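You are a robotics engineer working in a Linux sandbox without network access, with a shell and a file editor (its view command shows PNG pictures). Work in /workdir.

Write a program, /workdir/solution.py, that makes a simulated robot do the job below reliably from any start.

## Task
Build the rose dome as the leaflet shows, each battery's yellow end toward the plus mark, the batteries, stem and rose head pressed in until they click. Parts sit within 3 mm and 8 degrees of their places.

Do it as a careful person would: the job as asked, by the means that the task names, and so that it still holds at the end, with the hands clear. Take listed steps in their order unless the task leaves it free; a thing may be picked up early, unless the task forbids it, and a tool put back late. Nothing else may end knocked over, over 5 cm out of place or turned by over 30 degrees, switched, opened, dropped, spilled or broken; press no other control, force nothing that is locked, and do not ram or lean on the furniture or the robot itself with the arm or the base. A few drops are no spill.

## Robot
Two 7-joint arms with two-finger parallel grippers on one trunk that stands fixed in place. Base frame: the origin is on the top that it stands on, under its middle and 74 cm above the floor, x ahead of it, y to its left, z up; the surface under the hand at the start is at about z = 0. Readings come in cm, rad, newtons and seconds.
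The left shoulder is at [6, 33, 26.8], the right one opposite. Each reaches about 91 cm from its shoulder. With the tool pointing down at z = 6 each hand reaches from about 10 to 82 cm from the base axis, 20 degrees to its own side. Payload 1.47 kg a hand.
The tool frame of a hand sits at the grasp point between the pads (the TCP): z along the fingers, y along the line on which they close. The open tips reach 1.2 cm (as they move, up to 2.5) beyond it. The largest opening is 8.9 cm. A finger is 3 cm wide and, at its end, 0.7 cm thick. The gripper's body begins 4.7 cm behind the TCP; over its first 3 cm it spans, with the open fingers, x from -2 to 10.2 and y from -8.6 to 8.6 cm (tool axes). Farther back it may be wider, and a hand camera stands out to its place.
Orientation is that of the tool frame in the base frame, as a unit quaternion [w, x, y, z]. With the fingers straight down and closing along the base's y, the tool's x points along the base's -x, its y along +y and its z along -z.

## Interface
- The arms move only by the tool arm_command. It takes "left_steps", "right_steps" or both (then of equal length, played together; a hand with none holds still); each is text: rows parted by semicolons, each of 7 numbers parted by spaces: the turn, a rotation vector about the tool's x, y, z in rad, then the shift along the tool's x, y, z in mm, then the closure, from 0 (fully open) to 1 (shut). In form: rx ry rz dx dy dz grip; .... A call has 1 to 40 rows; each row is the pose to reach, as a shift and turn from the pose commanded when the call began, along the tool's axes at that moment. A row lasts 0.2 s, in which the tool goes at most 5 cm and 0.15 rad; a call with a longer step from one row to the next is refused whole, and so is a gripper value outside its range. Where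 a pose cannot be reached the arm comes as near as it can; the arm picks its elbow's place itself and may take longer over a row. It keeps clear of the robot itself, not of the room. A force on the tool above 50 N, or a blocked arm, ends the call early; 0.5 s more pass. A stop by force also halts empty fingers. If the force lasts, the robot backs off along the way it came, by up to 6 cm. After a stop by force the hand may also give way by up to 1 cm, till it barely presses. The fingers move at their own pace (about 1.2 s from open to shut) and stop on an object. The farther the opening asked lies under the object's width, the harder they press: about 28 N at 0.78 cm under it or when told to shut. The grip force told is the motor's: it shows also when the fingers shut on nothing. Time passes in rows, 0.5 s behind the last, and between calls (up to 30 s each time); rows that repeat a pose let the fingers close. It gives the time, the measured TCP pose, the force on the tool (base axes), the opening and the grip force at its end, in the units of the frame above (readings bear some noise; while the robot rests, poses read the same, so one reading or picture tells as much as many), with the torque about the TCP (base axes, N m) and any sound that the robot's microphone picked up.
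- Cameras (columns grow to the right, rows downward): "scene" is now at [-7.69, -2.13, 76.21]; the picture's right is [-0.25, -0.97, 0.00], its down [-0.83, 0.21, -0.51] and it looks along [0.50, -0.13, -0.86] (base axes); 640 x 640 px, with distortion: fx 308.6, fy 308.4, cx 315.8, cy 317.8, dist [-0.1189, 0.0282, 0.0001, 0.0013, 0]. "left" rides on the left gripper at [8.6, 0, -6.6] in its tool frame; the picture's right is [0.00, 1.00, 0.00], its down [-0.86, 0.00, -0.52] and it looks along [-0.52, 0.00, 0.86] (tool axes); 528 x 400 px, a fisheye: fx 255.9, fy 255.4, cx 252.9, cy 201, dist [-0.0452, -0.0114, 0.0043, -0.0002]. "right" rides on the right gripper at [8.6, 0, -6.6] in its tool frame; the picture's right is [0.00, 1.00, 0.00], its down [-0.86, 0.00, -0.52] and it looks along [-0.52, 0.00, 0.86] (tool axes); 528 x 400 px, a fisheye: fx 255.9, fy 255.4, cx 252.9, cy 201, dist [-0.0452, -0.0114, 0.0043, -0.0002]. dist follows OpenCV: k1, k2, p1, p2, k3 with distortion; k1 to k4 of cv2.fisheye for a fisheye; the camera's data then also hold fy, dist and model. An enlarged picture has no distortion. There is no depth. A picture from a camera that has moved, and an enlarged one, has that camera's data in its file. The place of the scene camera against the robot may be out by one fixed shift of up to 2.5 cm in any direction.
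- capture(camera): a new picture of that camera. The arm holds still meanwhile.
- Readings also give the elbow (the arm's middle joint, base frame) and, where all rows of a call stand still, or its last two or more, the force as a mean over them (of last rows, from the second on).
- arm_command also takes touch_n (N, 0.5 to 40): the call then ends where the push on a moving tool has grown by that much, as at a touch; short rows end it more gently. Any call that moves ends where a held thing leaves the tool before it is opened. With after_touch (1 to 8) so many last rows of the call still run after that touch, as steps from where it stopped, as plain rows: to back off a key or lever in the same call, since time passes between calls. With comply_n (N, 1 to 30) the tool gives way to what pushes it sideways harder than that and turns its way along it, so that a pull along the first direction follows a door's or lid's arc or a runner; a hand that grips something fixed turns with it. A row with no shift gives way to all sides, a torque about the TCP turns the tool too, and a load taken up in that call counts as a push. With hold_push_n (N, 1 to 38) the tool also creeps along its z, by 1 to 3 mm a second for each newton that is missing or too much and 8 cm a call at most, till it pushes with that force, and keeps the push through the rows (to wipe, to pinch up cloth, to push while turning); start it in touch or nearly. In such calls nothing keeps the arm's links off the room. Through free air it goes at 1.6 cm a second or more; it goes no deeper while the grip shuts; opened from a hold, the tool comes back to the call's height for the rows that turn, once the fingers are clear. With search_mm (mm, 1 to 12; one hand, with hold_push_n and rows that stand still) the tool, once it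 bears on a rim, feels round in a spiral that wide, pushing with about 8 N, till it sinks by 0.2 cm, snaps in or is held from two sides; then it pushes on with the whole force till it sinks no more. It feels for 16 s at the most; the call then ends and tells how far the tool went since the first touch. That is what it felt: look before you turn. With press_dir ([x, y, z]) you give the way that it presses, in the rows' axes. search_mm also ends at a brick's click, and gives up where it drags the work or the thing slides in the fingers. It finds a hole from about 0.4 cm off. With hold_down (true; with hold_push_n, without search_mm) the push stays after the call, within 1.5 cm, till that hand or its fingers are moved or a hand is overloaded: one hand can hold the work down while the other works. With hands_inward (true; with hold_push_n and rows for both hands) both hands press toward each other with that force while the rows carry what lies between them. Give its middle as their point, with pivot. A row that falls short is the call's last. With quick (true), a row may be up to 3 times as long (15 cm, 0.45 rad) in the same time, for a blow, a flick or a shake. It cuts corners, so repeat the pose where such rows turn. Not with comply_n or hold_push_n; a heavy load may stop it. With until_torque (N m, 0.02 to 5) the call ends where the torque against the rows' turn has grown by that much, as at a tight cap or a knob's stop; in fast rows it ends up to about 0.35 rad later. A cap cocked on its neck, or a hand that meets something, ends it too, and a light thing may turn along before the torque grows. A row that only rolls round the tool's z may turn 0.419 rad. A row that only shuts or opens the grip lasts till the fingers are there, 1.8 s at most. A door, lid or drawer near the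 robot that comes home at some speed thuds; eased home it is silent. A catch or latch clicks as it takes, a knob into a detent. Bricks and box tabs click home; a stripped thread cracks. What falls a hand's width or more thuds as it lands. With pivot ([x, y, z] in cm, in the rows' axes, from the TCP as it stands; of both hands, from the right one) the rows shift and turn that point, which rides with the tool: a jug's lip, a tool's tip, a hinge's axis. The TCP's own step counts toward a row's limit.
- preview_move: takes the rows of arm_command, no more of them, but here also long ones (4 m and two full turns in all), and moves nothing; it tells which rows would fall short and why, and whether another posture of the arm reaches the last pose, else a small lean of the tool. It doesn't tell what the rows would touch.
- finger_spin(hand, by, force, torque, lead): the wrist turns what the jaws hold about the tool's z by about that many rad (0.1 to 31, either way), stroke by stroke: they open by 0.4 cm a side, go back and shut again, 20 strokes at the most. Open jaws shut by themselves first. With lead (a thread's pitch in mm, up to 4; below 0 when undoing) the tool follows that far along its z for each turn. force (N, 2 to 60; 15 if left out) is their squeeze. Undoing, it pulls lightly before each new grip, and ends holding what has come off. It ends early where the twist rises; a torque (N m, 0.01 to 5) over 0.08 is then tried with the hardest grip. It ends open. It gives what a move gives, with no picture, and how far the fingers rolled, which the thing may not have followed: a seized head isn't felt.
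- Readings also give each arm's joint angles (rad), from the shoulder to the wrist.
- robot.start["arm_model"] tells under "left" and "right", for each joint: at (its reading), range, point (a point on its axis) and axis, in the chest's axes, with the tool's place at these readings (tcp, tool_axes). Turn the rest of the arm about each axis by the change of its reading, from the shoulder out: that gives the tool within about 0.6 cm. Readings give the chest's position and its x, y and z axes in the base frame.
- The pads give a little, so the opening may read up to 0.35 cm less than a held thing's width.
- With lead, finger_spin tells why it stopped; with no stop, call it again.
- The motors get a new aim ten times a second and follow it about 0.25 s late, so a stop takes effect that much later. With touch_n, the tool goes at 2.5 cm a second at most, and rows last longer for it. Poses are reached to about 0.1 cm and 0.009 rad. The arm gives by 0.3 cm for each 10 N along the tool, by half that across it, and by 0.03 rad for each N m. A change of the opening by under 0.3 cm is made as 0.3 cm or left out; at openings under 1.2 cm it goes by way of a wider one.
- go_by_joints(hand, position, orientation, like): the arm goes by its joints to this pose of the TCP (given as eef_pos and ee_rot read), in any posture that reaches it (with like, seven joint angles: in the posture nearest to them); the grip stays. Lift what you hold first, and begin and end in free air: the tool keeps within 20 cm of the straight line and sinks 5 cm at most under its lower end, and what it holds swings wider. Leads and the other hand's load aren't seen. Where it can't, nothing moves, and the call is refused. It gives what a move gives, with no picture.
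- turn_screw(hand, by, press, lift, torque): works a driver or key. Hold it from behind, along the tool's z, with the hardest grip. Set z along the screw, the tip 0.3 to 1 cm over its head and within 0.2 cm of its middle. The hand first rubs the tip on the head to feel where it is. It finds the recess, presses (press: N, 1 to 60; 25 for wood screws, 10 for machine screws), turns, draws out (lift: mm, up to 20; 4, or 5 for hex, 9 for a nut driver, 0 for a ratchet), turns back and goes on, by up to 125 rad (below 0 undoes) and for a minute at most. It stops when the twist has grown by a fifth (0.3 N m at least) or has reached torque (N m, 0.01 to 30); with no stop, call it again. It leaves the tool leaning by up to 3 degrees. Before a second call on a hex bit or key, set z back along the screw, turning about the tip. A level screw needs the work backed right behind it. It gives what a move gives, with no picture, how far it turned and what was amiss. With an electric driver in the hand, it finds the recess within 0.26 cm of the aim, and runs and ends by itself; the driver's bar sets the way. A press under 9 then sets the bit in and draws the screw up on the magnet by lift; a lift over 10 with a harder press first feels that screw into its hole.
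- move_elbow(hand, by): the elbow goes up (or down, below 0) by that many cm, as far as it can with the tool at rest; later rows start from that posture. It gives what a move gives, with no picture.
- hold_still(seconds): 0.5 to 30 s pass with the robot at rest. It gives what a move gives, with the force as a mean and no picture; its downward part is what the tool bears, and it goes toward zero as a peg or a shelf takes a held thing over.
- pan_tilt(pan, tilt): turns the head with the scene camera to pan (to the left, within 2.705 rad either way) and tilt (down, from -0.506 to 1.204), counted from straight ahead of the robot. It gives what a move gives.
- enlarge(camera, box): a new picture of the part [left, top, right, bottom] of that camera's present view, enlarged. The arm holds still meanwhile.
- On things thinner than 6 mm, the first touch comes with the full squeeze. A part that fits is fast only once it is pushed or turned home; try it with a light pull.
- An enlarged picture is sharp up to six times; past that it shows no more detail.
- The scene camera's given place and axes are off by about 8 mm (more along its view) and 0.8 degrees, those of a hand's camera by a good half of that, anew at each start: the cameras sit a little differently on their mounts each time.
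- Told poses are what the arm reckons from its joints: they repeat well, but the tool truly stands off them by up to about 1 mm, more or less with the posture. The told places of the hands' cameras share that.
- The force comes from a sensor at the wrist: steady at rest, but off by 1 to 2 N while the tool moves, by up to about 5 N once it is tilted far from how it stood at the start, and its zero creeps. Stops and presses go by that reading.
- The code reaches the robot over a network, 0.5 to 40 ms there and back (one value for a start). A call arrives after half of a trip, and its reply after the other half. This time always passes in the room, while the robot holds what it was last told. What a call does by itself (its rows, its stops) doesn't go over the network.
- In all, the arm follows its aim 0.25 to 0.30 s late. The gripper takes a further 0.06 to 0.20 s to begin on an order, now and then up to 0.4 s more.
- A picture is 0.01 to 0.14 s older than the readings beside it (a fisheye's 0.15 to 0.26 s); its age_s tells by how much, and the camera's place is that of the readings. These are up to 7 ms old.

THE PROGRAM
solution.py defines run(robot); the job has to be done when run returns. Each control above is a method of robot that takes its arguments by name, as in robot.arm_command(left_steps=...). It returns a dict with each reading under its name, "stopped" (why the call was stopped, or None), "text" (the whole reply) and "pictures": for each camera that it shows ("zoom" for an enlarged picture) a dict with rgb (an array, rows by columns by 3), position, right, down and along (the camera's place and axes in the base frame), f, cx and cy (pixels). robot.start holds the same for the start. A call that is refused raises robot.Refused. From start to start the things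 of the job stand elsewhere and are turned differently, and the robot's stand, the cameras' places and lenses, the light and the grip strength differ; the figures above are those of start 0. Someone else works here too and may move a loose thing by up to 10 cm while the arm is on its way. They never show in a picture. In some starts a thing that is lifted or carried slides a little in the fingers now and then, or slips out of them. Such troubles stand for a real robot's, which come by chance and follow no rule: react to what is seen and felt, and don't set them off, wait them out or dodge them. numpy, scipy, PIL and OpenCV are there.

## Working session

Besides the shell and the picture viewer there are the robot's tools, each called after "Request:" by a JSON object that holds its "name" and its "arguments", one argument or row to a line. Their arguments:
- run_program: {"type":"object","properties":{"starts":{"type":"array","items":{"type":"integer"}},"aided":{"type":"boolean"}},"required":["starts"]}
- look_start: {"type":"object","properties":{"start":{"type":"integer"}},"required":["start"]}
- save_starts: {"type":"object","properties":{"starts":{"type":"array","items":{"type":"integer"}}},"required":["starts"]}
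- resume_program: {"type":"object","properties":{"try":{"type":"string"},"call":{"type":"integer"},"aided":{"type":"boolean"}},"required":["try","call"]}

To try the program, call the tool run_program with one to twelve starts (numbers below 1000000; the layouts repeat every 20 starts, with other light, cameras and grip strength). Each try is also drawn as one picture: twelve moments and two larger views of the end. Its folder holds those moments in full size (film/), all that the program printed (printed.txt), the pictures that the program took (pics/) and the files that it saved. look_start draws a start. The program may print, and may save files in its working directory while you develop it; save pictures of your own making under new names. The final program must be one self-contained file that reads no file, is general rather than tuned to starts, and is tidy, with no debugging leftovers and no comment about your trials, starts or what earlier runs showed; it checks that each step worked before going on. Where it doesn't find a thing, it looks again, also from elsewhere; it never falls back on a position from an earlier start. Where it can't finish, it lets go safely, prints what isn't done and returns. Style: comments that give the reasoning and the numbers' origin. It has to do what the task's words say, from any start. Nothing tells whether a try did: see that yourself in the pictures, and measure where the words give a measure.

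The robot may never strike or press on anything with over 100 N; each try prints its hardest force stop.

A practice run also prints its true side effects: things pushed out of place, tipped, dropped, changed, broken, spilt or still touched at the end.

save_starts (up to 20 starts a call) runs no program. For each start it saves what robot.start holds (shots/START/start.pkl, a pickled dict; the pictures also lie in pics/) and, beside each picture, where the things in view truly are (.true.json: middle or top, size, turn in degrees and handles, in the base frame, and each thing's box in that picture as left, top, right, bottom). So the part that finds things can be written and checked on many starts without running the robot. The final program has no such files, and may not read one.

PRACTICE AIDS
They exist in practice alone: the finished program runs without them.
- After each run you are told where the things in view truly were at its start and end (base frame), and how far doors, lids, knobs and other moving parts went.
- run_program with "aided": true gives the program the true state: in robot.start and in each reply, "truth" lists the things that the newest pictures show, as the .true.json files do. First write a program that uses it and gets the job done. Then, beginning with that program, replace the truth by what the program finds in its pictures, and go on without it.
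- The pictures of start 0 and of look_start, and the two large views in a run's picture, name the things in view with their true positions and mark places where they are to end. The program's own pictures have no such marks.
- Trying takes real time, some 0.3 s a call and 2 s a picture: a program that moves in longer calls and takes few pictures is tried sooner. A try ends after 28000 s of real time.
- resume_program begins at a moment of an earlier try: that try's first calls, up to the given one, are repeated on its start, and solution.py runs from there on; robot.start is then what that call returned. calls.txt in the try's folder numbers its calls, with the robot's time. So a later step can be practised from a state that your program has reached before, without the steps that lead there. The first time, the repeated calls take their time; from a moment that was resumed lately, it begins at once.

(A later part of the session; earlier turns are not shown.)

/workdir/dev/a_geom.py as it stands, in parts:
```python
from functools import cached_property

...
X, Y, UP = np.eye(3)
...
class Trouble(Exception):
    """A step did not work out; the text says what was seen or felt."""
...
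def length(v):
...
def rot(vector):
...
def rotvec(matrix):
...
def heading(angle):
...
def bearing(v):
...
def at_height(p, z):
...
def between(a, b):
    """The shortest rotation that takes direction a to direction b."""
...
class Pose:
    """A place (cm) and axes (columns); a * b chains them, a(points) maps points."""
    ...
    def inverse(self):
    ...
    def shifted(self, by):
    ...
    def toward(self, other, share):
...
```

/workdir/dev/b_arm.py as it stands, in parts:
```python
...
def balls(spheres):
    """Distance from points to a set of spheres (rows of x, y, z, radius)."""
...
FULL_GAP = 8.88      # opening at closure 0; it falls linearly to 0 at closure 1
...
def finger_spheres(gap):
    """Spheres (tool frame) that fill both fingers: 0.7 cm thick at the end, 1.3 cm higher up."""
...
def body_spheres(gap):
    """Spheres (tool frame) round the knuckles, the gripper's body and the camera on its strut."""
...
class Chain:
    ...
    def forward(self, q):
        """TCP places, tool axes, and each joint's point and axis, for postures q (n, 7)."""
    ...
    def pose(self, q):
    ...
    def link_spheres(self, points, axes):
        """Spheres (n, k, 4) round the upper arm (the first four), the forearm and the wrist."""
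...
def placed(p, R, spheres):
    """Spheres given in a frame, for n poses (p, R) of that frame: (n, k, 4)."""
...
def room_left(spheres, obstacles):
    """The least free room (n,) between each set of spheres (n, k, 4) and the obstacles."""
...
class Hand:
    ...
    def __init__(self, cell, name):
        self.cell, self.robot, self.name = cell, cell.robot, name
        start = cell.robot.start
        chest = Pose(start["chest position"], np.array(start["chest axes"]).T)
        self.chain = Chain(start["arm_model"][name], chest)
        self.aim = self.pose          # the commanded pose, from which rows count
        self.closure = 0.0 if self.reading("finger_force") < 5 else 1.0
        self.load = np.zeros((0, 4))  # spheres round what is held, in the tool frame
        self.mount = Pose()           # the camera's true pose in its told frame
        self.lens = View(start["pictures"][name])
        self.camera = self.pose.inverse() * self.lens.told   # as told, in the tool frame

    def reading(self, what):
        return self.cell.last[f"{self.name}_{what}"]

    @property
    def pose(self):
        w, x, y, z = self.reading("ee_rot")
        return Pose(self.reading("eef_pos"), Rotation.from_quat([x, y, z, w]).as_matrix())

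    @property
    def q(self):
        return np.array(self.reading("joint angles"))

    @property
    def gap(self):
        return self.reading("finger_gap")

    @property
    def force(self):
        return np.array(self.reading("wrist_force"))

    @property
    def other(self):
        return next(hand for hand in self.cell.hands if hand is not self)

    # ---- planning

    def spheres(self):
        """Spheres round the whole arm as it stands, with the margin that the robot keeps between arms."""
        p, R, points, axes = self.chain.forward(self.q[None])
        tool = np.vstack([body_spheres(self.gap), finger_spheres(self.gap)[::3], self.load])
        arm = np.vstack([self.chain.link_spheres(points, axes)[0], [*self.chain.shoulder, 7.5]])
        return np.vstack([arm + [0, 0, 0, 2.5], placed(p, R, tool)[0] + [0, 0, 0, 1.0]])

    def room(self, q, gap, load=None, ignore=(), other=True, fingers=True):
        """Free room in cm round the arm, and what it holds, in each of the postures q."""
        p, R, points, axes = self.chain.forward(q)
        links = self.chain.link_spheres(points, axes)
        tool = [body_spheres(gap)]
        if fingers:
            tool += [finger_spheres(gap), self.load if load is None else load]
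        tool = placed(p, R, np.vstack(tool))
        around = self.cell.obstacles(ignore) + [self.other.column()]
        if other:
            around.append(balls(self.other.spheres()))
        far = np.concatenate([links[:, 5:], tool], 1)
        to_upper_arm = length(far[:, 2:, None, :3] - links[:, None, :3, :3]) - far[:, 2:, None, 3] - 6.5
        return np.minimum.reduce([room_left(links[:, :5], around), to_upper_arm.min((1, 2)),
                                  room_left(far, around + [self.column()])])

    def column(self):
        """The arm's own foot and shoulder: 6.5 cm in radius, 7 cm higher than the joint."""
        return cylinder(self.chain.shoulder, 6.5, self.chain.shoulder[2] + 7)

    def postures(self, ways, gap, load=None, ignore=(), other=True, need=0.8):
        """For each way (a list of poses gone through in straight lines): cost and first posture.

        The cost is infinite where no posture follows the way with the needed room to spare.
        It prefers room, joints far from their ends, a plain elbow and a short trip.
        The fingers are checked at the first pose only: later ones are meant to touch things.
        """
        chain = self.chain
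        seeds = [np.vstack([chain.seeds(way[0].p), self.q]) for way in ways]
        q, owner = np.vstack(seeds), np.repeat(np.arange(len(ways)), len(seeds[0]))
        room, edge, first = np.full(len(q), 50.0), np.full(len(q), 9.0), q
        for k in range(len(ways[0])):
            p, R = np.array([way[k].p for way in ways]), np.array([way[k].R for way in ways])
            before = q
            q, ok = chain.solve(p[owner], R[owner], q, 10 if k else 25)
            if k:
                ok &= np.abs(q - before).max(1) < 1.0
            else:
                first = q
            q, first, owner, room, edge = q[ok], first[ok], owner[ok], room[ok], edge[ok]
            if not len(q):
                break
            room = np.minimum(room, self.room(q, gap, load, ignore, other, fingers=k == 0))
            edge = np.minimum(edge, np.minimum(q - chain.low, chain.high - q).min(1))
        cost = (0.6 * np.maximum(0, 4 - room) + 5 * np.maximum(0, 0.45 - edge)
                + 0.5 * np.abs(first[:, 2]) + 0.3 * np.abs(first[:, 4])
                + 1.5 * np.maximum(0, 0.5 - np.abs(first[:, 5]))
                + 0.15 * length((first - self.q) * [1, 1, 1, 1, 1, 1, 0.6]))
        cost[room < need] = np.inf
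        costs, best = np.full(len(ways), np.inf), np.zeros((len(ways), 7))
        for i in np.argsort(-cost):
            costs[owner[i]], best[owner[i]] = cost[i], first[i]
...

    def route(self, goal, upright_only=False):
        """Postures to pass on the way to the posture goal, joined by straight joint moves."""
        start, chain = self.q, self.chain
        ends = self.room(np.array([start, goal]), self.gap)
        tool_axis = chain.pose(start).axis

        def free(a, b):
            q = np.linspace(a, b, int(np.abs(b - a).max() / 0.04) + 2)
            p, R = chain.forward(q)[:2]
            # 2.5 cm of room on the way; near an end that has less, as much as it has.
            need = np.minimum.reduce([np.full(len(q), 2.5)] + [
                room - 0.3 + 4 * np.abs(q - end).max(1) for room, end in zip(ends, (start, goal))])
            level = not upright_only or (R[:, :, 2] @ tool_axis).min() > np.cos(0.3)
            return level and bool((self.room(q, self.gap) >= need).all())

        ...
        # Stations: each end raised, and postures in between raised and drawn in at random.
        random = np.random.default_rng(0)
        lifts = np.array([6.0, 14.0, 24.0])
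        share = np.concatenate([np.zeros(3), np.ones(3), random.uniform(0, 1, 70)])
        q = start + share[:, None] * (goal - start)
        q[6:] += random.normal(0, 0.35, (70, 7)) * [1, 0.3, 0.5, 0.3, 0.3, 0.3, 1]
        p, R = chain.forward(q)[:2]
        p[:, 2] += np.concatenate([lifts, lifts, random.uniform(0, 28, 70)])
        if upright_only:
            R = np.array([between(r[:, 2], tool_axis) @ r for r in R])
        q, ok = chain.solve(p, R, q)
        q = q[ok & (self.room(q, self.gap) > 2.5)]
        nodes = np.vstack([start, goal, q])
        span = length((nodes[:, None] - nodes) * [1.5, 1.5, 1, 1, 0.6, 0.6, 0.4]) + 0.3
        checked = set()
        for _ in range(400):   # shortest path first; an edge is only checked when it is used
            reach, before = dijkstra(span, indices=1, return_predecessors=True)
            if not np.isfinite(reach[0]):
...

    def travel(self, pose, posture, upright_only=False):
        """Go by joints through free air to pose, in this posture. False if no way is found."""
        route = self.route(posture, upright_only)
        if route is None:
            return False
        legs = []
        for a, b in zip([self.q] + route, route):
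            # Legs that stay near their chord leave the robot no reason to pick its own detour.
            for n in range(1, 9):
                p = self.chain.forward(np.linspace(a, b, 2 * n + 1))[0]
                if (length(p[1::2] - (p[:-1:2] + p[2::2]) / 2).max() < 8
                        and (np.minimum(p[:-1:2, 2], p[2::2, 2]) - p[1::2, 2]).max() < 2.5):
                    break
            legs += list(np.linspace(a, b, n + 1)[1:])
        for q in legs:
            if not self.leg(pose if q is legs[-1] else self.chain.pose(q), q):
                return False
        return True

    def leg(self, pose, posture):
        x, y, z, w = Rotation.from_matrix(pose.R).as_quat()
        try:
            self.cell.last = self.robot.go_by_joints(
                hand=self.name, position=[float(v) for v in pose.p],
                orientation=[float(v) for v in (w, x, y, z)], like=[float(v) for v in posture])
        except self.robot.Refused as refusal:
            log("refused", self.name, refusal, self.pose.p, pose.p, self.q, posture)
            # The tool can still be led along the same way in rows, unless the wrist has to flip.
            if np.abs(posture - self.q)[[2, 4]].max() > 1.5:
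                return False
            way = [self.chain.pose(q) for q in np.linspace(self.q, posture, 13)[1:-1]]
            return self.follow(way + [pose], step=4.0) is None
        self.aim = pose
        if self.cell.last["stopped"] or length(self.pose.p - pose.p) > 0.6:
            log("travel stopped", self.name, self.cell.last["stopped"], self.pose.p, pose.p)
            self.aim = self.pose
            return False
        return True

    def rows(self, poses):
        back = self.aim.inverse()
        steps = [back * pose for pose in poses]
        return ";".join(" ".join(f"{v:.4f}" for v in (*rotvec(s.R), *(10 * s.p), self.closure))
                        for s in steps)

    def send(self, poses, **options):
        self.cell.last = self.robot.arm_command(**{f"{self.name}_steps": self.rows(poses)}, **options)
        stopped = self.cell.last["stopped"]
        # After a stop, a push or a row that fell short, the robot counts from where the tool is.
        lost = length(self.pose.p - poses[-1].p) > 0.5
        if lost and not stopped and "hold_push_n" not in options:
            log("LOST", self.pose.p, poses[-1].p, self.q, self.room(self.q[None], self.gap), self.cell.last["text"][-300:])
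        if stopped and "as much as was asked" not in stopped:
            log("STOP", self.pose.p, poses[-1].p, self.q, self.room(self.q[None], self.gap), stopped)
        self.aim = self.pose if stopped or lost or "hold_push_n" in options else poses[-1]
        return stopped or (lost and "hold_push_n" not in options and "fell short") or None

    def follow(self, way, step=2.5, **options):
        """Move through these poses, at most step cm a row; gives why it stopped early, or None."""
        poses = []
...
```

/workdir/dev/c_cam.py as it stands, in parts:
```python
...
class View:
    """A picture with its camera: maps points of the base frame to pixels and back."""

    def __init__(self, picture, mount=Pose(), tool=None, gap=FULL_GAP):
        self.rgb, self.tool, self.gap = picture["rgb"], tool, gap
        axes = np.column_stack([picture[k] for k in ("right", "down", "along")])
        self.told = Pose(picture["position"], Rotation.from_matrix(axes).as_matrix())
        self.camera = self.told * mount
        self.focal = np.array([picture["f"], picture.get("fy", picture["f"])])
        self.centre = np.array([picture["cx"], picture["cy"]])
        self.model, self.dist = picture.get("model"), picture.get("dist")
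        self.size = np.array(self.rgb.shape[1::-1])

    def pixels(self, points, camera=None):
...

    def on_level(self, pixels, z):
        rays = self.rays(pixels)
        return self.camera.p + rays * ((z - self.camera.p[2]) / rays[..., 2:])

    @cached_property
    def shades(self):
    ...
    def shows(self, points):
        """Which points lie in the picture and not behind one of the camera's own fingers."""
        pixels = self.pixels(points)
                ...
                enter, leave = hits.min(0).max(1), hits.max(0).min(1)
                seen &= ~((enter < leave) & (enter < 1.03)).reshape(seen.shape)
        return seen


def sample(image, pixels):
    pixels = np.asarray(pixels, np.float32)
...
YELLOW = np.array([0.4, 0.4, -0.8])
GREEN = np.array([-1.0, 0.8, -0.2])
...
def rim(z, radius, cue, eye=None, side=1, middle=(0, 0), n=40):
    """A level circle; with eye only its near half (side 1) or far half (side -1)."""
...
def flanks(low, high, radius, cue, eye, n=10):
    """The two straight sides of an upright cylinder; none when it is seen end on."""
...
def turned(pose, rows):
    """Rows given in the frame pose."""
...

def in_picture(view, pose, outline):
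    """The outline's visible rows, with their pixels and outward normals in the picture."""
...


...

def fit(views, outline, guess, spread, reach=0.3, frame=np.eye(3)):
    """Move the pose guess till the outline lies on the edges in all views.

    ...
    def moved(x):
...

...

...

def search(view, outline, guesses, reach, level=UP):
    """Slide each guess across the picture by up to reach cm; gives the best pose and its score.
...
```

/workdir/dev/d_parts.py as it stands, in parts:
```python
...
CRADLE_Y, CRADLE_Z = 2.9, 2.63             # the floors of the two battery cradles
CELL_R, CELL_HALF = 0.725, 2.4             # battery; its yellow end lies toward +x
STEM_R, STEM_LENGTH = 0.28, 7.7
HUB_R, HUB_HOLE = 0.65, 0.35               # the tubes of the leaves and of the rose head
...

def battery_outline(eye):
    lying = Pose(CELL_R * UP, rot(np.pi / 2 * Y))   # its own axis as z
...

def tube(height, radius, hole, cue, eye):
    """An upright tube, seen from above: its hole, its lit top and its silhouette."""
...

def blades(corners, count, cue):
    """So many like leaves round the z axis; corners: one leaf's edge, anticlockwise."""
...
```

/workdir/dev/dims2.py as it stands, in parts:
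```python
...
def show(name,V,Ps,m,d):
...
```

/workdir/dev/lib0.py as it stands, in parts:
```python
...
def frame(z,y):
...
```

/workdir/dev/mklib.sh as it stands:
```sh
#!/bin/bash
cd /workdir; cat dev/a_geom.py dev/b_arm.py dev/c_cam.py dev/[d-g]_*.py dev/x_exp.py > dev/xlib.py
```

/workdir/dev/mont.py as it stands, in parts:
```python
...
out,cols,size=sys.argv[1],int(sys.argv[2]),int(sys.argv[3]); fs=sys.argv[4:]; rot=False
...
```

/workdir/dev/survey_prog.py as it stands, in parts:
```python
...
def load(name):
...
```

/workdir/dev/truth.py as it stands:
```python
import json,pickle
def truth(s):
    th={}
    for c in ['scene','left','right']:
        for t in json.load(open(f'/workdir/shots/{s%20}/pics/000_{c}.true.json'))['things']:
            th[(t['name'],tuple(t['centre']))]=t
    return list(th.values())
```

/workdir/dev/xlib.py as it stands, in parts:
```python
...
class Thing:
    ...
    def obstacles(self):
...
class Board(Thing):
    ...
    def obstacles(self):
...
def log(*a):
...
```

View /workdir/start0/pics/000_scene.png

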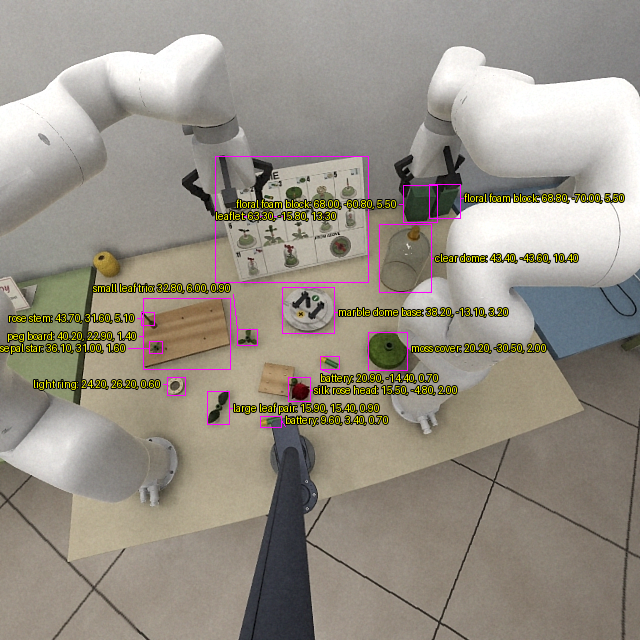

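```bash
cd /workdir; tail -32 dev/survey_prog.py; python3 - <<'E'
import sys; sys.path.insert(0,'dev')
from truth import truth
for t in truth(0): print({k:v for k,v in t.items() if k!='box'})
import pickle
s=pickle.load(open('shots/0/start.pkl','rb')); print(s.keys()); print(s['pictures']['left'].keys())
E
ls runs | tail -8; ls runs/025_start12
```

```text
def xrelax(h):
    to=Pose(h.pose.p,h.aim.R); h.cell.last=h.robot.arm_command(**{f'{h.name}_steps':h.rows([to])}); h.aim=to; st(h,'relaxed')

def xtruth(c,start):
    import sys; sys.path.insert(0,'/workdir/dev'); from truth import truth
    c.last=dict(c.last,truth=truth(start)); c.update()
def xplace(c,h,seat,g,q2,up,gap,off=(0,0,0),name='',snap=False,search=True):
    T=(seat*g).shifted(np.array(off))
    assert h.travel(T.shifted((up+2)*UP),q2,True); keep(name+'0',h.shot(seat.p+up*UP,6))
    h.line(T.shifted(up*UP)); zero=h.force
    stop=h.line(T.shifted(-.3*UP),step=.3,touch_n=3); st(h,'touch'); log('above seat',h.pose.p-T.p)
    if h.pose.p[2]-T.p[2]>(1.2 if snap else .3) and search:
        keep(name+'1',h.shot(seat.p+up*UP,4))
        h.send([h.aim]*3,hold_push_n=6,search_mm=4); st(h,'search'); log('above seat',h.pose.p-T.p)
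        h.line(Pose(at_height(h.pose.p,T.p[2]-.3),T.R),step=.3,touch_n=3); st(h,'touch'); log('above seat',h.pose.p-T.p)
    if snap: xpress(h,42,T.p,zero,5); xrelax(h)
    h.set_gap(gap); st(h,'open'); h.line(h.aim.shifted(9*UP)); keep(name+'2',h.shot(seat.p,6))
def run(robot):
    c=XCell(robot); L,R=c.hands; full=dict(c.obs)
    c.obs={k:c.obs[k] for k in('table','wall','mast','neck','bar','post')}
    for h in c.hands: h.line(Pose(at_height(h.aim.p,38),h.aim.R),step=4)
    c.obs['slab']=lambda p:np.where(np.hypot(p[...,0]-6,np.abs(p[...,1])-33)<15,50,p[...,2]-27)
    def top(h,x,y,name):
        ok=h.go_look([np.array([x,y,55.])],np.array([x,y,0.])); log(name,ok,h.q,c.last['clock'])
        keep(name,h.shot(np.array([x,y,0.]),31))
    xpark(c,R)
    top(L,52,36,'w0'); top(L,26,44,'w1'); top(L,22,8,'w2')
    xpark(c,L)
    top(R,46,-2,'w3'); top(R,44,-36,'w4'); top(R,24,-48,'w5'); top(R,16,-14,'w6')
    if abs(c.T['base']['centre'][0]-23.3)<.1:
        c.obs=full; xcal(c,R); xpark(c,R); xcal(c,L)
        pickle.dump([(h.mount.p,h.mount.R) for h in c.hands],open('mounts.pkl','wb'))
{'name': 'marble dome base', 'centre': [38.2, -13.1, 3.2], 'size': [14.8, 14.8, 6.4], 'yaw': 128.0, 'tilt': 0, 'foot_top_z': [0.0, 6.4]}
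{'name': 'moss cover', 'centre': [20.2, -30.5, 2.0], 'size': [10.5, 10.5, 4.0], 'yaw': -97.0, 'tilt': 0, 'foot_top_z': [0.0, 4.0]}
{'name': 'light ring', 'centre': [24.2, 26.2, 0.6], 'size': [4.6, 4.6, 1.1], 'yaw': -146.0, 'tilt': 0, 'foot_top_z': [0.0, 1.1]}
{'name': 'large leaf pair', 'centre': [15.9, 15.4, 0.9], 'size': [9.2, 3.0, 1.9], 'yaw': 141.0, 'tilt': 0, 'foot_top_z': [0.0, 1.9]}
{'name': 'small leaf trio', 'centre': [32.8, 6.0, 0.9], 'size': [5.1, 5.5, 1.8], 'yaw': 101.0, 'tilt': 0, 'foot_top_z': [0.0, 1.8]}
{'name': 'sepal star', 'centre': [36.1, 31.0, 1.6], 'size': [3.5, 3.6, 1.2], 'yaw': 112.0, 'tilt': 0, 'foot_top_z': [1.0, 2.2]}
{'name': 'clear dome', 'centre': [43.4, -43.6, 10.4], 'size': [12.1, 12.1, 20.8], 'yaw': 69.0, 'tilt': 0, 'foot_top_z': [0.0, 20.8]}
{'name': 'satin bow', 'centre': [27.1, -57.3, 1.4], 'size': [9.5, 8.0, 2.7], 'yaw': 65.0, 'tilt': 0, 'foot_top_z': [0.0, 2.7]}
{'name': 'battery', 'centre': [20.9, -14.4, 0.7], 'size': [4.9, 1.4, 1.5], 'yaw': 47.0, 'tilt': 0, 'foot_top_z': [0.0, 1.5]}
{'name': 'battery', 'centre': [9.6, 3.4, 0.7], 'size': [4.9, 1.4, 1.5], 'yaw': 90.0, 'tilt': 0, 'foot_top_z': [0.0, 1.5]}
{'name': 'rose stem', 'centre': [43.7, 31.6, 5.1], 'size': [1.3, 1.3, 7.7], 'yaw': -87.0, 'tilt': 0, 'foot_top_z': [1.2, 8.9]}
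{'name': 'silk rose head', 'centre': [15.5, -4.8, 2.0], 'size': [5.1, 5.1, 6.3], 'yaw': 95.0, 'tilt': 78, 'foot_top_z': [-2.1, 6.2]}
{'name': 'leaflet', 'centre': [63.3, -15.8, 13.3], 'size': [42.0, 19.3, 26.5], 'yaw': -89.0, 'tilt': 0, 'foot_top_z': [0.0, 26.5]}
{'name': 'floral foam block', 'centre': [68.0, -60.8, 5.5], 'size': [7.5, 5.5, 11.0], 'yaw': -99.0, 'tilt': 0, 'foot_top_z': [0.0, 11.0]}
{'name': 'peg board', 'centre': [40.2, 22.9, 1.4], 'size': [24.0, 16.0, 2.8], 'yaw': -87.0, 'tilt': 0, 'foot_top_z': [0.0, 2.8]}
{'name': 'floral foam block', 'centre': [68.8, -70.0, 5.5], 'size': [7.5, 5.5, 11.0], 'yaw': -86.0, 'tilt': 0, 'foot_top_z': [0.0, 11.0]}
dict_keys(['stopped', 'text', 'clock', 'left_eef_pos', 'left_ee_rot', 'left_wrist_force', 'left_moment', 'left_finger_gap', 'left_finger_force', 'left_joint angles', 'left_elbow', 'right_eef_pos', 'right_ee_rot', 'right_wrist_force', 'right_moment', 'right_finger_gap', 'right_finger_force', 'right_joint angles', 'right_elbow', 'chest position', 'chest axes', 'head pan, tilt', 'pictures', 'arm_model'])
dict_keys(['position', 'right', 'down', 'along', 'f', 'cx', 'cy', 'fy', 'dist', 'model', 'age_s', 'rgb'])
027_start31
027_start33
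027_start34
027_start35
027_start36
027_start37
027_start38
027_start39
b0.pkl
b0.png
b1.pkl
b1.png
b2.pkl
b2.png
bw0.pkl
bw0.png
bw1.pkl
bw1.png
bw2.pkl
bw2.png
calls.txt
film
film.png
log.txt
pics
printed.txt
solution.py
```

```bash
cd /workdir; python3 - <<'E'
import sys; sys.path.insert(0,'dev')
from truth import truth
import numpy as np
for s in range(20):
    T=truth(s); o=[]
    for t in T:
        n=t['name'].split()[-1]
        if n in('base','dome','board','leaflet','stem'): o.append('%s(%.0f,%.0f)'%(n[:4],*t['centre'][:2]))
        elif n not in ('battery','cover','ring','pair','trio','star','head','bow','rest'): o.append('[%s %.0f,%.0f h%.0f]'%(t['name'][:12],*t['centre'][:2],t['size'][2]))
        elif t['foot_top_z'][0]>.3 or t['tilt']>5 and n!='head': o.append('%s z%.1f t%.0f'%(n,t['foot_top_z'][0],t['tilt']))
    print(s,*o)
E
```

```text
0 base(38,-13) star z1.0 t0 dome(43,-44) stem(44,32) leaf(63,-16) [floral foam  68,-61 h11] boar(40,23) [floral foam  69,-70 h11]
1 base(33,2) dome(39,-15) stem(48,44) leaf(64,8) boar(44,36)
2 base(22,-1) pair z1.0 t0 dome(48,-33) stem(50,48) leaf(66,1) boar(46,40)
3 base(43,2) dome(45,-24) stem(48,44) leaf(68,-4) boar(44,36)
4 base(22,-12) dome(42,-43) stem(43,34) leaf(62,-17) [floral foam  68,-56 h11] boar(39,26) [floral foam  69,-65 h11]
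5 base(39,-12) trio z1.0 t0 dome(44,-36) stem(48,42) leaf(61,-2) boar(45,34)
6 base(28,-10) dome(32,-35) stem(43,34) leaf(60,-12) boar(39,26)
7 base(35,-6) pair z1.0 t0 trio z0.8 t0 dome(46,-28) stem(48,34) boar(44,26) leaf(66,-3)
8 base(37,6) trio z1.0 t0 dome(47,-33) stem(50,43) boar(45,35) leaf(58,0)
9 base(19,-7) trio z1.0 t0 dome(50,-41) stem(50,37) leaf(67,-7) boar(46,28)
10 base(37,14) dome(48,-20) stem(48,54) leaf(67,10) boar(44,46)
11 base(36,-2) pair z1.0 t0 dome(47,-26) stem(53,42) boar(50,33) leaf(68,-7)
12 base(23,-12) pair z1.0 t0 dome(44,-22) stem(50,38) boar(48,29) leaf(68,-9)
13 base(37,-11) trio z1.0 t0 dome(56,-32) stem(44,41) boar(38,34) leaf(67,-2)
14 base(15,10) dome(45,-29) stem(44,51) leaf(60,6) boar(39,43)
15 base(35,5) dome(55,-30) stem(48,44) leaf(66,7) boar(44,36)
16 base(28,-2) trio z1.0 t0 dome(43,-36) stem(42,40) leaf(61,-2) boar(38,31)
17 base(35,-12) dome(41,-30) stem(47,34) boar(44,25) leaf(68,-10)
18 base(22,6) pair z1.0 t0 dome(51,-34) stem(48,44) leaf(64,-1) boar(44,36)
19 base(36,13) pair z1.0 t0 dome(38,-19) stem(48,52) boar(44,44) leaf(66,16)
```

```bash
cd /workdir; cat dev/rose0.py | tail -22; sed -n '/^def run/,$p' runs/022_start12/solution.py | head -40; cat runs/022_start12/log.txt | cut -c1-260 | head -30; grep -n "heard" -r runs/0{13,19,22,23}*/log.txt | sed 's/.*heard/heard/' | sort | uniq -c; python3 -c "
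import sys; sys.path.insert(0,'dev')
from xlib import *
v=load('sv/0/w0.pkl'); print(v.rgb.shape,v.focal,v.centre)"
```

```text
def rose(V):
    c=[red(v) for v in V]; C=meet(V,[a for a,_ in c])
    print('C',C,[np.sqrt(a/np.pi).round(2)/v.scale(C) for (_,a),v in zip(c,V)],[ (v.pixels(C)-u)/v.scale(C) for (u,_),v in zip(c,V)])
    k=np.arange(1500)+.5; D=heading(k*2.39996)*np.sqrt(1-(1-2*k/1500)**2)[:,None]+UP*(1-2*k/1500)[:,None]
    sc=0
    for v in V:
        g=cv2.GaussianBlur(np.clip(v.shades[...,1]-v.shades[...,0],0,.25),(0,0),.35*v.scale(C)); P=C-3.6*D
        u=v.pixels(P); hid=(length(u-v.pixels(C))<2.2*v.scale(C))&(D@v.camera.axis<0)
        sc=sc+np.where(hid,.08,sample(g,u[:,None])[:,0])
    d=D[sc.argmax()]; print('dir',d,sc.max())
    return Pose(C-4.2*d,between(UP,d)),C
if __name__=='__main__':
    V=[load(f'runs/007_start10/head_{k}.pkl') for k in range(3)]
    P,C=rose(V); V=V[::2]; M=V[0].told.inverse()*V[0].camera
    P,M,d=bundle(V,model,np.array([1.2,.65,.35]),P,M,(1,1,1,.2,.2,.2),False,reach=.4)
    print(P.axis,P.inverse()(C))
    for k,v in enumerate(V): draw(v,P,model(d),f'/tmp/r{k}')
    V=[load(f'runs/006_start2/head_{k}.pkl') for k in 'st']; M=Pose(*pickle.load(open('/tmp/MR.pkl','rb'))) if glob.glob('/tmp/MR.pkl') else Pose()
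    P,C=rose(V); M=V[0].told.inverse()*V[0].camera
    P,M,d=bundle(V,model,np.array([1.2,.65,.35]),P,M,(1,1,1,.2,.2,.2),False,reach=.4)
    print(P.axis,P.inverse()(C))
    for k,v in enumerate(V): draw(v,P,model(d),f'/tmp/r{k+2}')
def run(robot):
    c=XCell(robot); xtruth(c,12); xmounts(c,'/workdir/runs/020_start12/mounts.pkl'); B=upright([23.314,-11.408,0],np.radians(-33.28)); L,R=c.hands
    for h in c.hands: h.closure=1-h.gap/8.88
    for n in('battery0','battery1','cover','ring','stem','pair','trio','star'): c.obs.pop(n)
    c.obs['base']=cylinder(B.p,7.4,5); c.obs['stem']=cylinder(B.p,4.6,10.2); c.obs['star']=cylinder(B.p,1.8,12.5)
    C=np.array(c.T['head']['centre']); V=[]
    for k,off in enumerate(([0,0,22],[10,-8,19],[-2,-12,19])):
        assert L.go_look([C+off],C); V.append(L.shot(C,5)); keep(f'r{k}',V[-1])
    P,C=rose(V); log(P.p,P.axis)
    P,s=fit(V,SOCK,P,[.3,.3,.3,.1,.1,.1]); log('fit',P.p,P.axis,np.degrees(P.tilt),s,P.inverse()(C))
    for k,v in enumerate(V): draw(v,P,SOCK,f'r{k}')
    P=Pose(C-4.2*unit(C-P.p),between(UP,C-P.p))
    a=np.radians(55); Rg=pointing_down(bearing(P.R.T@UP),a); g=Pose(4.3*UP+Rg[:,2]*(1.3-tip_reach(4.4)),Rg)
    seats=[B*upright([0,0,11.6],y) for y in ALL]
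    h,g,seat,q1,q2=xplan(c,[L],P,[g],seats,7,3,ignore=['head'])
    xpick(c,h,P,g,q1,7,0); c.obs.pop('head'); keep('held',h.shot(h.pose([2,0,3]),5))
    h.load=np.array([[0,0,1,3.]])
    T=seat*g; assert h.travel(T.shifted(3*UP),q2); st(h,'there')
    v=h.shot(B.p+13.5*UP,3.5); keep('own',v)
    guess=h.pose*g.inverse(); p,s=search(v,SOCK,[guess],1.2,v.camera.axis); p,s=fit([v],SOCK,p,[.5,.5,.5,.1,.1,.1]); log('own',guess.p,p.p,p.axis,s); draw(v,p,SOCK,'own')
    side=h.pose.R[:,1]; E=[B.p+14*UP+sg*side*d+UP*z+h.pose.axis*[1,1,0]*f for sg in(1,-1) for d,z in((22,6),(26,12),(20,14)) for f in (0,8)]
    log(R.go_look(E,B.p+14*UP)); w=R.shot(B.p+14.5*UP,4.5); keep('oth',w); log(w.camera.p)
    p2,s=search(w,SOCK,[p],1.2,w.camera.axis); p2,s=fit([w],SOCK,p2,[.5,.5,.5,.1,.1,.1]); log('oth',p2.p,p2.axis,s); draw(w,p2,SOCK,'oth')
    p3,s=fit([v,w],SOCK,p.toward(p2,.5),[.5,.5,.5,.1,.1,.1],.4); log('both',p3.p,p3.axis,s)
    pickle.dump((p3.p,p3.R,seat.p,seat.R),open('state.pkl','wb'))
C [28.371 27.589  2.198] [np.float64(2.164108101960889), np.float64(2.245482207116085), np.float64(2.301867008107609)] [array([ 0.004, -0.078]), array([0.061, 0.021]), array([-0.086,  0.028])]
dir [-0.55  -0.832  0.073] 0.4899339
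[30.682 31.083  1.892] [-0.55  -0.832  0.073]
fit [30.524 31.099  1.512] [-0.514 -0.856  0.059] 86.64296067975786 0.5268817204301075 [0.211 0.392 4.15 ]
plan 3.3401773725967505 left
refused left it found no way there; nothing moved [24.87 20.01 17.74] [28.084 27.122 11.156] [ 0.003 -1.019  0.726  2.806  0.398  1.26  -0.394] [-0.368 -1.614  1.337  2.972  1.019  1.349  0.841]
down p [28.16 27.17  3.18] gap 6.95 ff 0.1 F [ 0.  -0.1 -0.3] M [0.04, -0.02, 0.01] stop  {}
closed p [28.14 27.18  3.17] gap 5.02 ff 27.5 F [-0.1  0.2  0.3] M [-0.01, -0.02, 0.0] stop  {}
lifted p [28.1  27.14 13.16] gap 5.02 ff 27.3 F [-0.2  0.  -0.4] M [0.03, -0.04, 0.0] stop  {}
there p [ 24.16 -11.65  19.52] gap 5.02 ff 26.9 F [ 0.  -0.4 -0.3] M [0.05, 0.04, -0.05] stop  {}
own [ 23.333 -11.359  14.625] [ 22.888 -11.207  14.552] [-0.016 -0.023  1.   ] 0.833803159735536
False
[  4.323 -77.12   44.472]
oth [ 22.888 -11.207  14.552] [-0.016 -0.023  1.   ] 0.0
both [ 22.856 -11.194  14.548] [-0.016 -0.026  1.   ] 0.8947037452010699
      1 heard': 'snap'}
(528, 528, 3) [328.9 328.9] [266.4 408.9]
```

```bash
cd /workdir; cp -r dev /tmp/dev_ctx3; python3 - <<'E'
import re
def sub(f,a,b,n=1):
    s=open(f).read(); assert s.count(a)>=1,(f,a); open(f,'w').write(s.replace(a,b) if n==0 else s.replace(a,b,n))
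sub('dev/a_geom.py','from functools import cached_property','from copy import copy\nfrom functools import cached_property')
f='dev/b_arm.py'
sub(f,'''        self.closure = 0.0 if self.reading("finger_force") < 5 else 1.0
        self.load = np.zeros((0, 4))  # spheres round what is held, in the tool frame
''','''        self.closure = 0.0
        self.part = None              # what it holds,
        self.held = None              # and that part's pose in the tool frame
''')
sub(f,'''    # ---- planning
''','''    @property
    def load(self):
        """Spheres round what is held, in the tool frame."""
        return self.part.spheres(self.held) if self.part else np.zeros((0, 4))

    # ---- planning
''')
s=open(f).read()
a=s.index('    def room(self'); b=s.index('    def column(self')
s=s[:a]+'''    def room(self, q, gap, ignore=(), other=True, fingers=True):
        """Free room in cm round the arm, and what it holds, in each of the postures q."""
        p, R, points, axes = self.chain.forward(q)
        links = self.chain.link_spheres(points, axes)
        tool = placed(p, R, np.vstack([body_spheres(gap)] + [finger_spheres(gap), self.load] * fingers))
        around = self.cell.obstacles(ignore) + [self.other.column()]
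        if other:
            around.append(balls(self.other.spheres()))
        far = np.concatenate([links[:, 5:], tool], 1)
        to_upper_arm = length(far[:, 2:, None, :3] - links[:, None, :3, :3]) - far[:, 2:, None, 3] - 6.5
        return np.minimum.reduce([room_left(links[:, :5], around), to_upper_arm.min((1, 2)),
                                  room_left(far, around + [self.column()])])

'''+s[b:]
s=s.replace('''    def postures(self, ways, gap, load=None, ignore=(), other=True, need=0.8):''','''    def postures(self, ways, gap, touched=None, other=True, need=0.8):''')
s=s.replace('''        The fingers are checked at the first pose only: later ones are meant to touch things.
''','''        touched: the way ends with the fingers at these things, which then don't count.
''')
s=s.replace('''            room = np.minimum(room, self.room(q, gap, load, ignore, other, fingers=k == 0))
''','''            at_work = touched is not None and k == len(ways[0]) - 1
            room = np.minimum(room, self.room(q, gap, touched if at_work else (), other, not at_work))
''')
s=s.replace('def route(self, goal, upright_only=False):','def route(self, goal):')
s=s.replace('''        tool_axis = chain.pose(start).axis
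''','''        # A heavy part hangs from its knob: tilted, it would turn in the fingers.
        plumb = self.held.axis if self.part and self.part.heavy else None
''')
s=s.replace('''            level = not upright_only or (R[:, :, 2] @ tool_axis).min() > np.cos(0.3)''','''            level = plumb is None or (R[:, 2] @ plumb).min() > np.cos(0.2)''')
s=s.replace('''        if upright_only:
            R = np.array([between(r[:, 2], tool_axis) @ r for r in R])''','''        if plumb is not None:
            R = np.array([between(r @ plumb, UP) @ r for r in R])''')
s=s.replace('def travel(self, pose, posture, upright_only=False):','def travel(self, pose, posture):').replace('self.route(posture, upright_only)','self.route(posture)')
a=s.index('    def leg(self'); 
s=s[:a]+'''    def leg(self, pose, posture):
        x, y, z, w = Rotation.from_matrix(pose.R).as_quat()
        try:
            self.cell.note(self.robot.go_by_joints(
                hand=self.name, position=[float(v) for v in pose.p],
                orientation=[float(v) for v in (w, x, y, z)], like=[float(v) for v in posture]))
        except self.robot.Refused:
            log("refused", self.name, self.pose.p, pose.p, self.q, posture)   #D
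            # The tool can still be led along the same way in rows, unless the wrist has to flip.
            if np.abs(posture - self.q)[[2, 4]].max() > 1.5:
                return False
            way = [self.chain.pose(q) for q in np.linspace(self.q, posture, 13)[1:-1]]
            return self.follow(way + [pose], step=4.0) is None
        arrived = not self.cell.last["stopped"] and length(self.pose.p - pose.p) < 0.6
        if not arrived: log("TRAVEL STOPPED", self.name, self.cell.last["stopped"], self.pose.p, pose.p)   #D
        self.aim = pose if arrived else self.pose
        return arrived

    def go(self, ways, extra=0.0, **how):
        """Travel to the start of the best of these ways; gives its number, or None."""
        costs, postures = self.postures(ways, self.gap, **how)
        costs = costs + extra
        for i in np.argsort(costs)[:4]:
            if np.isfinite(costs[i]) and self.travel(ways[i][0], postures[i]):
                return i
        return None

    def send(self, poses, **options):
        """One call with these poses as its rows; gives why it stopped early, or None."""
        steps = [self.aim.inverse() * pose for pose in poses]
        rows = [" ".join(f"{v:.4f}" for v in (*rotvec(s.R), *(10 * s.p), self.closure)) for s in steps]
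        self.cell.note(self.robot.arm_command(**{f"{self.name}_steps": ";".join(rows)}, **options))
        stopped = self.cell.last["stopped"]
        # Under a load the arm gives 0.03 cm a newton; farther off, a row was out of reach.
        if length(self.pose.p - poses[-1].p) > 0.5 + 0.035 * length(self.force) and "hold_push_n" not in options:
            stopped = stopped or "the pose is out of reach"
        if stopped and "as much as was asked" not in stopped: log("STOP", self.pose.p, poses[-1].p, self.q, self.room(self.q[None], self.gap), stopped, self.cell.last["text"][-200:] * ("reach" in stopped))   #D
        # After a stop or a push, the robot counts from where the tool is.
        self.aim = self.pose if stopped or "hold_push_n" in options else poses[-1]
        return stopped

    def follow(self, way, step=2.5, **options):
        """Move through these poses, at most step cm a row; gives why it stopped early, or None."""
        poses = []
        for a, b in zip([self.aim] + way, way):
            turn = length(rotvec(a.R.T @ b.R))
            n = int(np.ceil(max(length(b.p - a.p) / step, turn / 0.12, 1)))
            poses += [a.toward(b, i / n) for i in range(1, n + 1)]
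        for i in range(0, len(poses), 40):
            stopped = self.send(poses[i:i + 40], **options)
            if stopped:
                return stopped
        return None

    def glide(self, *way, **options):
        """Move through free air, where nothing should stop the hand."""
        stopped = self.follow(list(way), **options)
        if stopped:
            raise Trouble(f"the {self.name} hand was stopped on its way: {stopped}")

    def set_gap(self, gap):
        self.closure = float(np.clip(1 - gap / FULL_GAP, 0, 1))
        self.send([self.aim])

    # ---- looking

    def screen(self):
        """What hides things from the camera: the fingers at their opening, and the load."""
        return self.gap, np.zeros((0, 4)) if self.part and self.part.clear else self.load

    def shot(self, point, radius):
        """An enlarged picture of what lies within radius cm of point."""
        tool = self.pose
        camera = tool * self.camera * self.mount
        middle = self.lens.pixels(point, camera)
        # Six times is the most that an enlargement gains.
        half = np.clip(self.lens.focal[0] * np.arctan(radius / length(point - camera.p)),
                       self.lens.size[0] / 12, self.lens.size[1] / 2)
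        middle = np.clip(middle, half, self.lens.size - half)
        box = [int(v) for v in (*(middle - half), *(middle + half))]
        picture = self.robot.enlarge(camera=self.name, box=box)["pictures"]["zoom"]
        return View(picture, self.mount, tool, *self.screen())

    def vantage(self, tool, points):
        """The pose tool, moved to or from its camera's side till the most of the points show."""
        view = copy(self.lens)
        view.gap, view.load = self.screen()

        def merit(pose):
            view.tool, view.camera = pose, pose * self.camera
            return view.shows(points).mean() - 0.012 * length(pose.p - tool.p)
        side = heading(bearing(tool.R[:, 0]))
        return max((tool.shifted(by * side) for by in np.arange(-12, 12.1, 2)), key=merit)
'''
open(f,'w').write(s)
f='dev/c_cam.py'
sub(f,'''tool=None, gap=FULL_GAP):
        self.rgb, self.tool, self.gap = picture["rgb"], tool, gap''','''tool=None, gap=FULL_GAP, load=()):
        self.rgb, self.tool, self.gap, self.load = picture["rgb"], tool, gap, load''')
sub(f,'''not behind one of the camera's own fingers."""''','''not behind the camera's own fingers or their load."""''')
sub(f,'''                seen &= ~((enter < leave) & (enter < 1.03)).reshape(seen.shape)
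''','''                seen &= ~((enter < leave) & (enter < 1.03)).reshape(seen.shape)
            for *middle, radius in self.load:
                share = np.clip(way @ (middle - eye) / (way ** 2).sum(-1), 0, 1)
                seen &= length(eye + share[..., None] * way - middle) > radius
''')
sub(f,'''    def on_level(self, pixels, z):
        rays = self.rays(pixels)
        return self.camera.p + rays * ((z - self.camera.p[2]) / rays[..., 2:])

''','')
sub(f,'''def in_picture(view''','''def moved(pose, outline):
    """The outline of a thing that has this pose."""
    return lambda eye: turned(pose, outline(pose.inverse()(eye)))


def in_picture(view''')
s=open(f).read(); a=s.index('def fit(views'); b=s.index('def search(')
s=s[:a]+s[a:b].replace('moved(','posed(')+s[b:]; open(f,'w').write(s)
f='dev/d_parts.py'
sub(f,'CELL_R, CELL_HALF = 0.725, 2.4 ','CELL_R, CELL_HALF = 0.72, 2.47 ')
s=open(f).read(); a=s.index('def battery_outline'); b=s.index('def tube(')
s=s[:a]+'''def upright_battery(eye):
    """With its yellow end up; the colour changes 1 cm from the middle."""
    rows = [flanks(-CELL_HALF, 1.0, CELL_R, GREEN, eye), flanks(1.0, CELL_HALF, CELL_R, YELLOW, eye, 6)]
    for z, radius, out, cue in ((1.0, CELL_R, -1, YELLOW - GREEN), (-CELL_HALF, CELL_R - 0.04, -1, GREEN),
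                                (CELL_HALF, CELL_R - 0.04, 1, YELLOW)):
        face_shows = z != 1.0 and out * (eye[2] - z) > 0   # the end faces are green
        edge = rim(z, radius, GREEN if face_shows else cue, at_height(eye, 0), -1 if face_shows else 1, n=16)
        edge[:, 6:9] = out * UP
        rows.append(edge)
    return np.vstack(rows)


battery_outline = moved(Pose(CELL_R * UP, rot(np.pi / 2 * Y)), upright_battery)


'''+s[b:]
s=s.replace('''def blades(''','''def stem_foot_outline(eye):
    """What shows of the stem below the fingers that hold it: its collar and the pin under that."""
    return np.vstack([flanks(0.1, 1.2, STEM_R, GREEN, eye, 12), rim(0.05, STEM_R - 0.04, GREEN, eye, 1, n=24),
                      rim(2.0, HUB_R, GREEN, eye, -1, n=16), rim(1.6, HUB_R, GREEN, eye, 1, n=24)])


def blades(''')
open(f,'w').write(s)
E
python3 dev/mont.py /tmp/m.png 4 400 $(ls runs/019_start12/*.png | grep -v film | head -16); ls runs/019_start12/*.png | grep -v film | head -16 | xargs -n1 basename | tr '\n' ' '
```

```text
cover0.png cover2.png coverh.png pair0.png pair2.png pairh.png ring0.png ring2.png ringh.png star0.png star2.png starh.png stem0.png stem2.png stemh.png trio0.png 
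```

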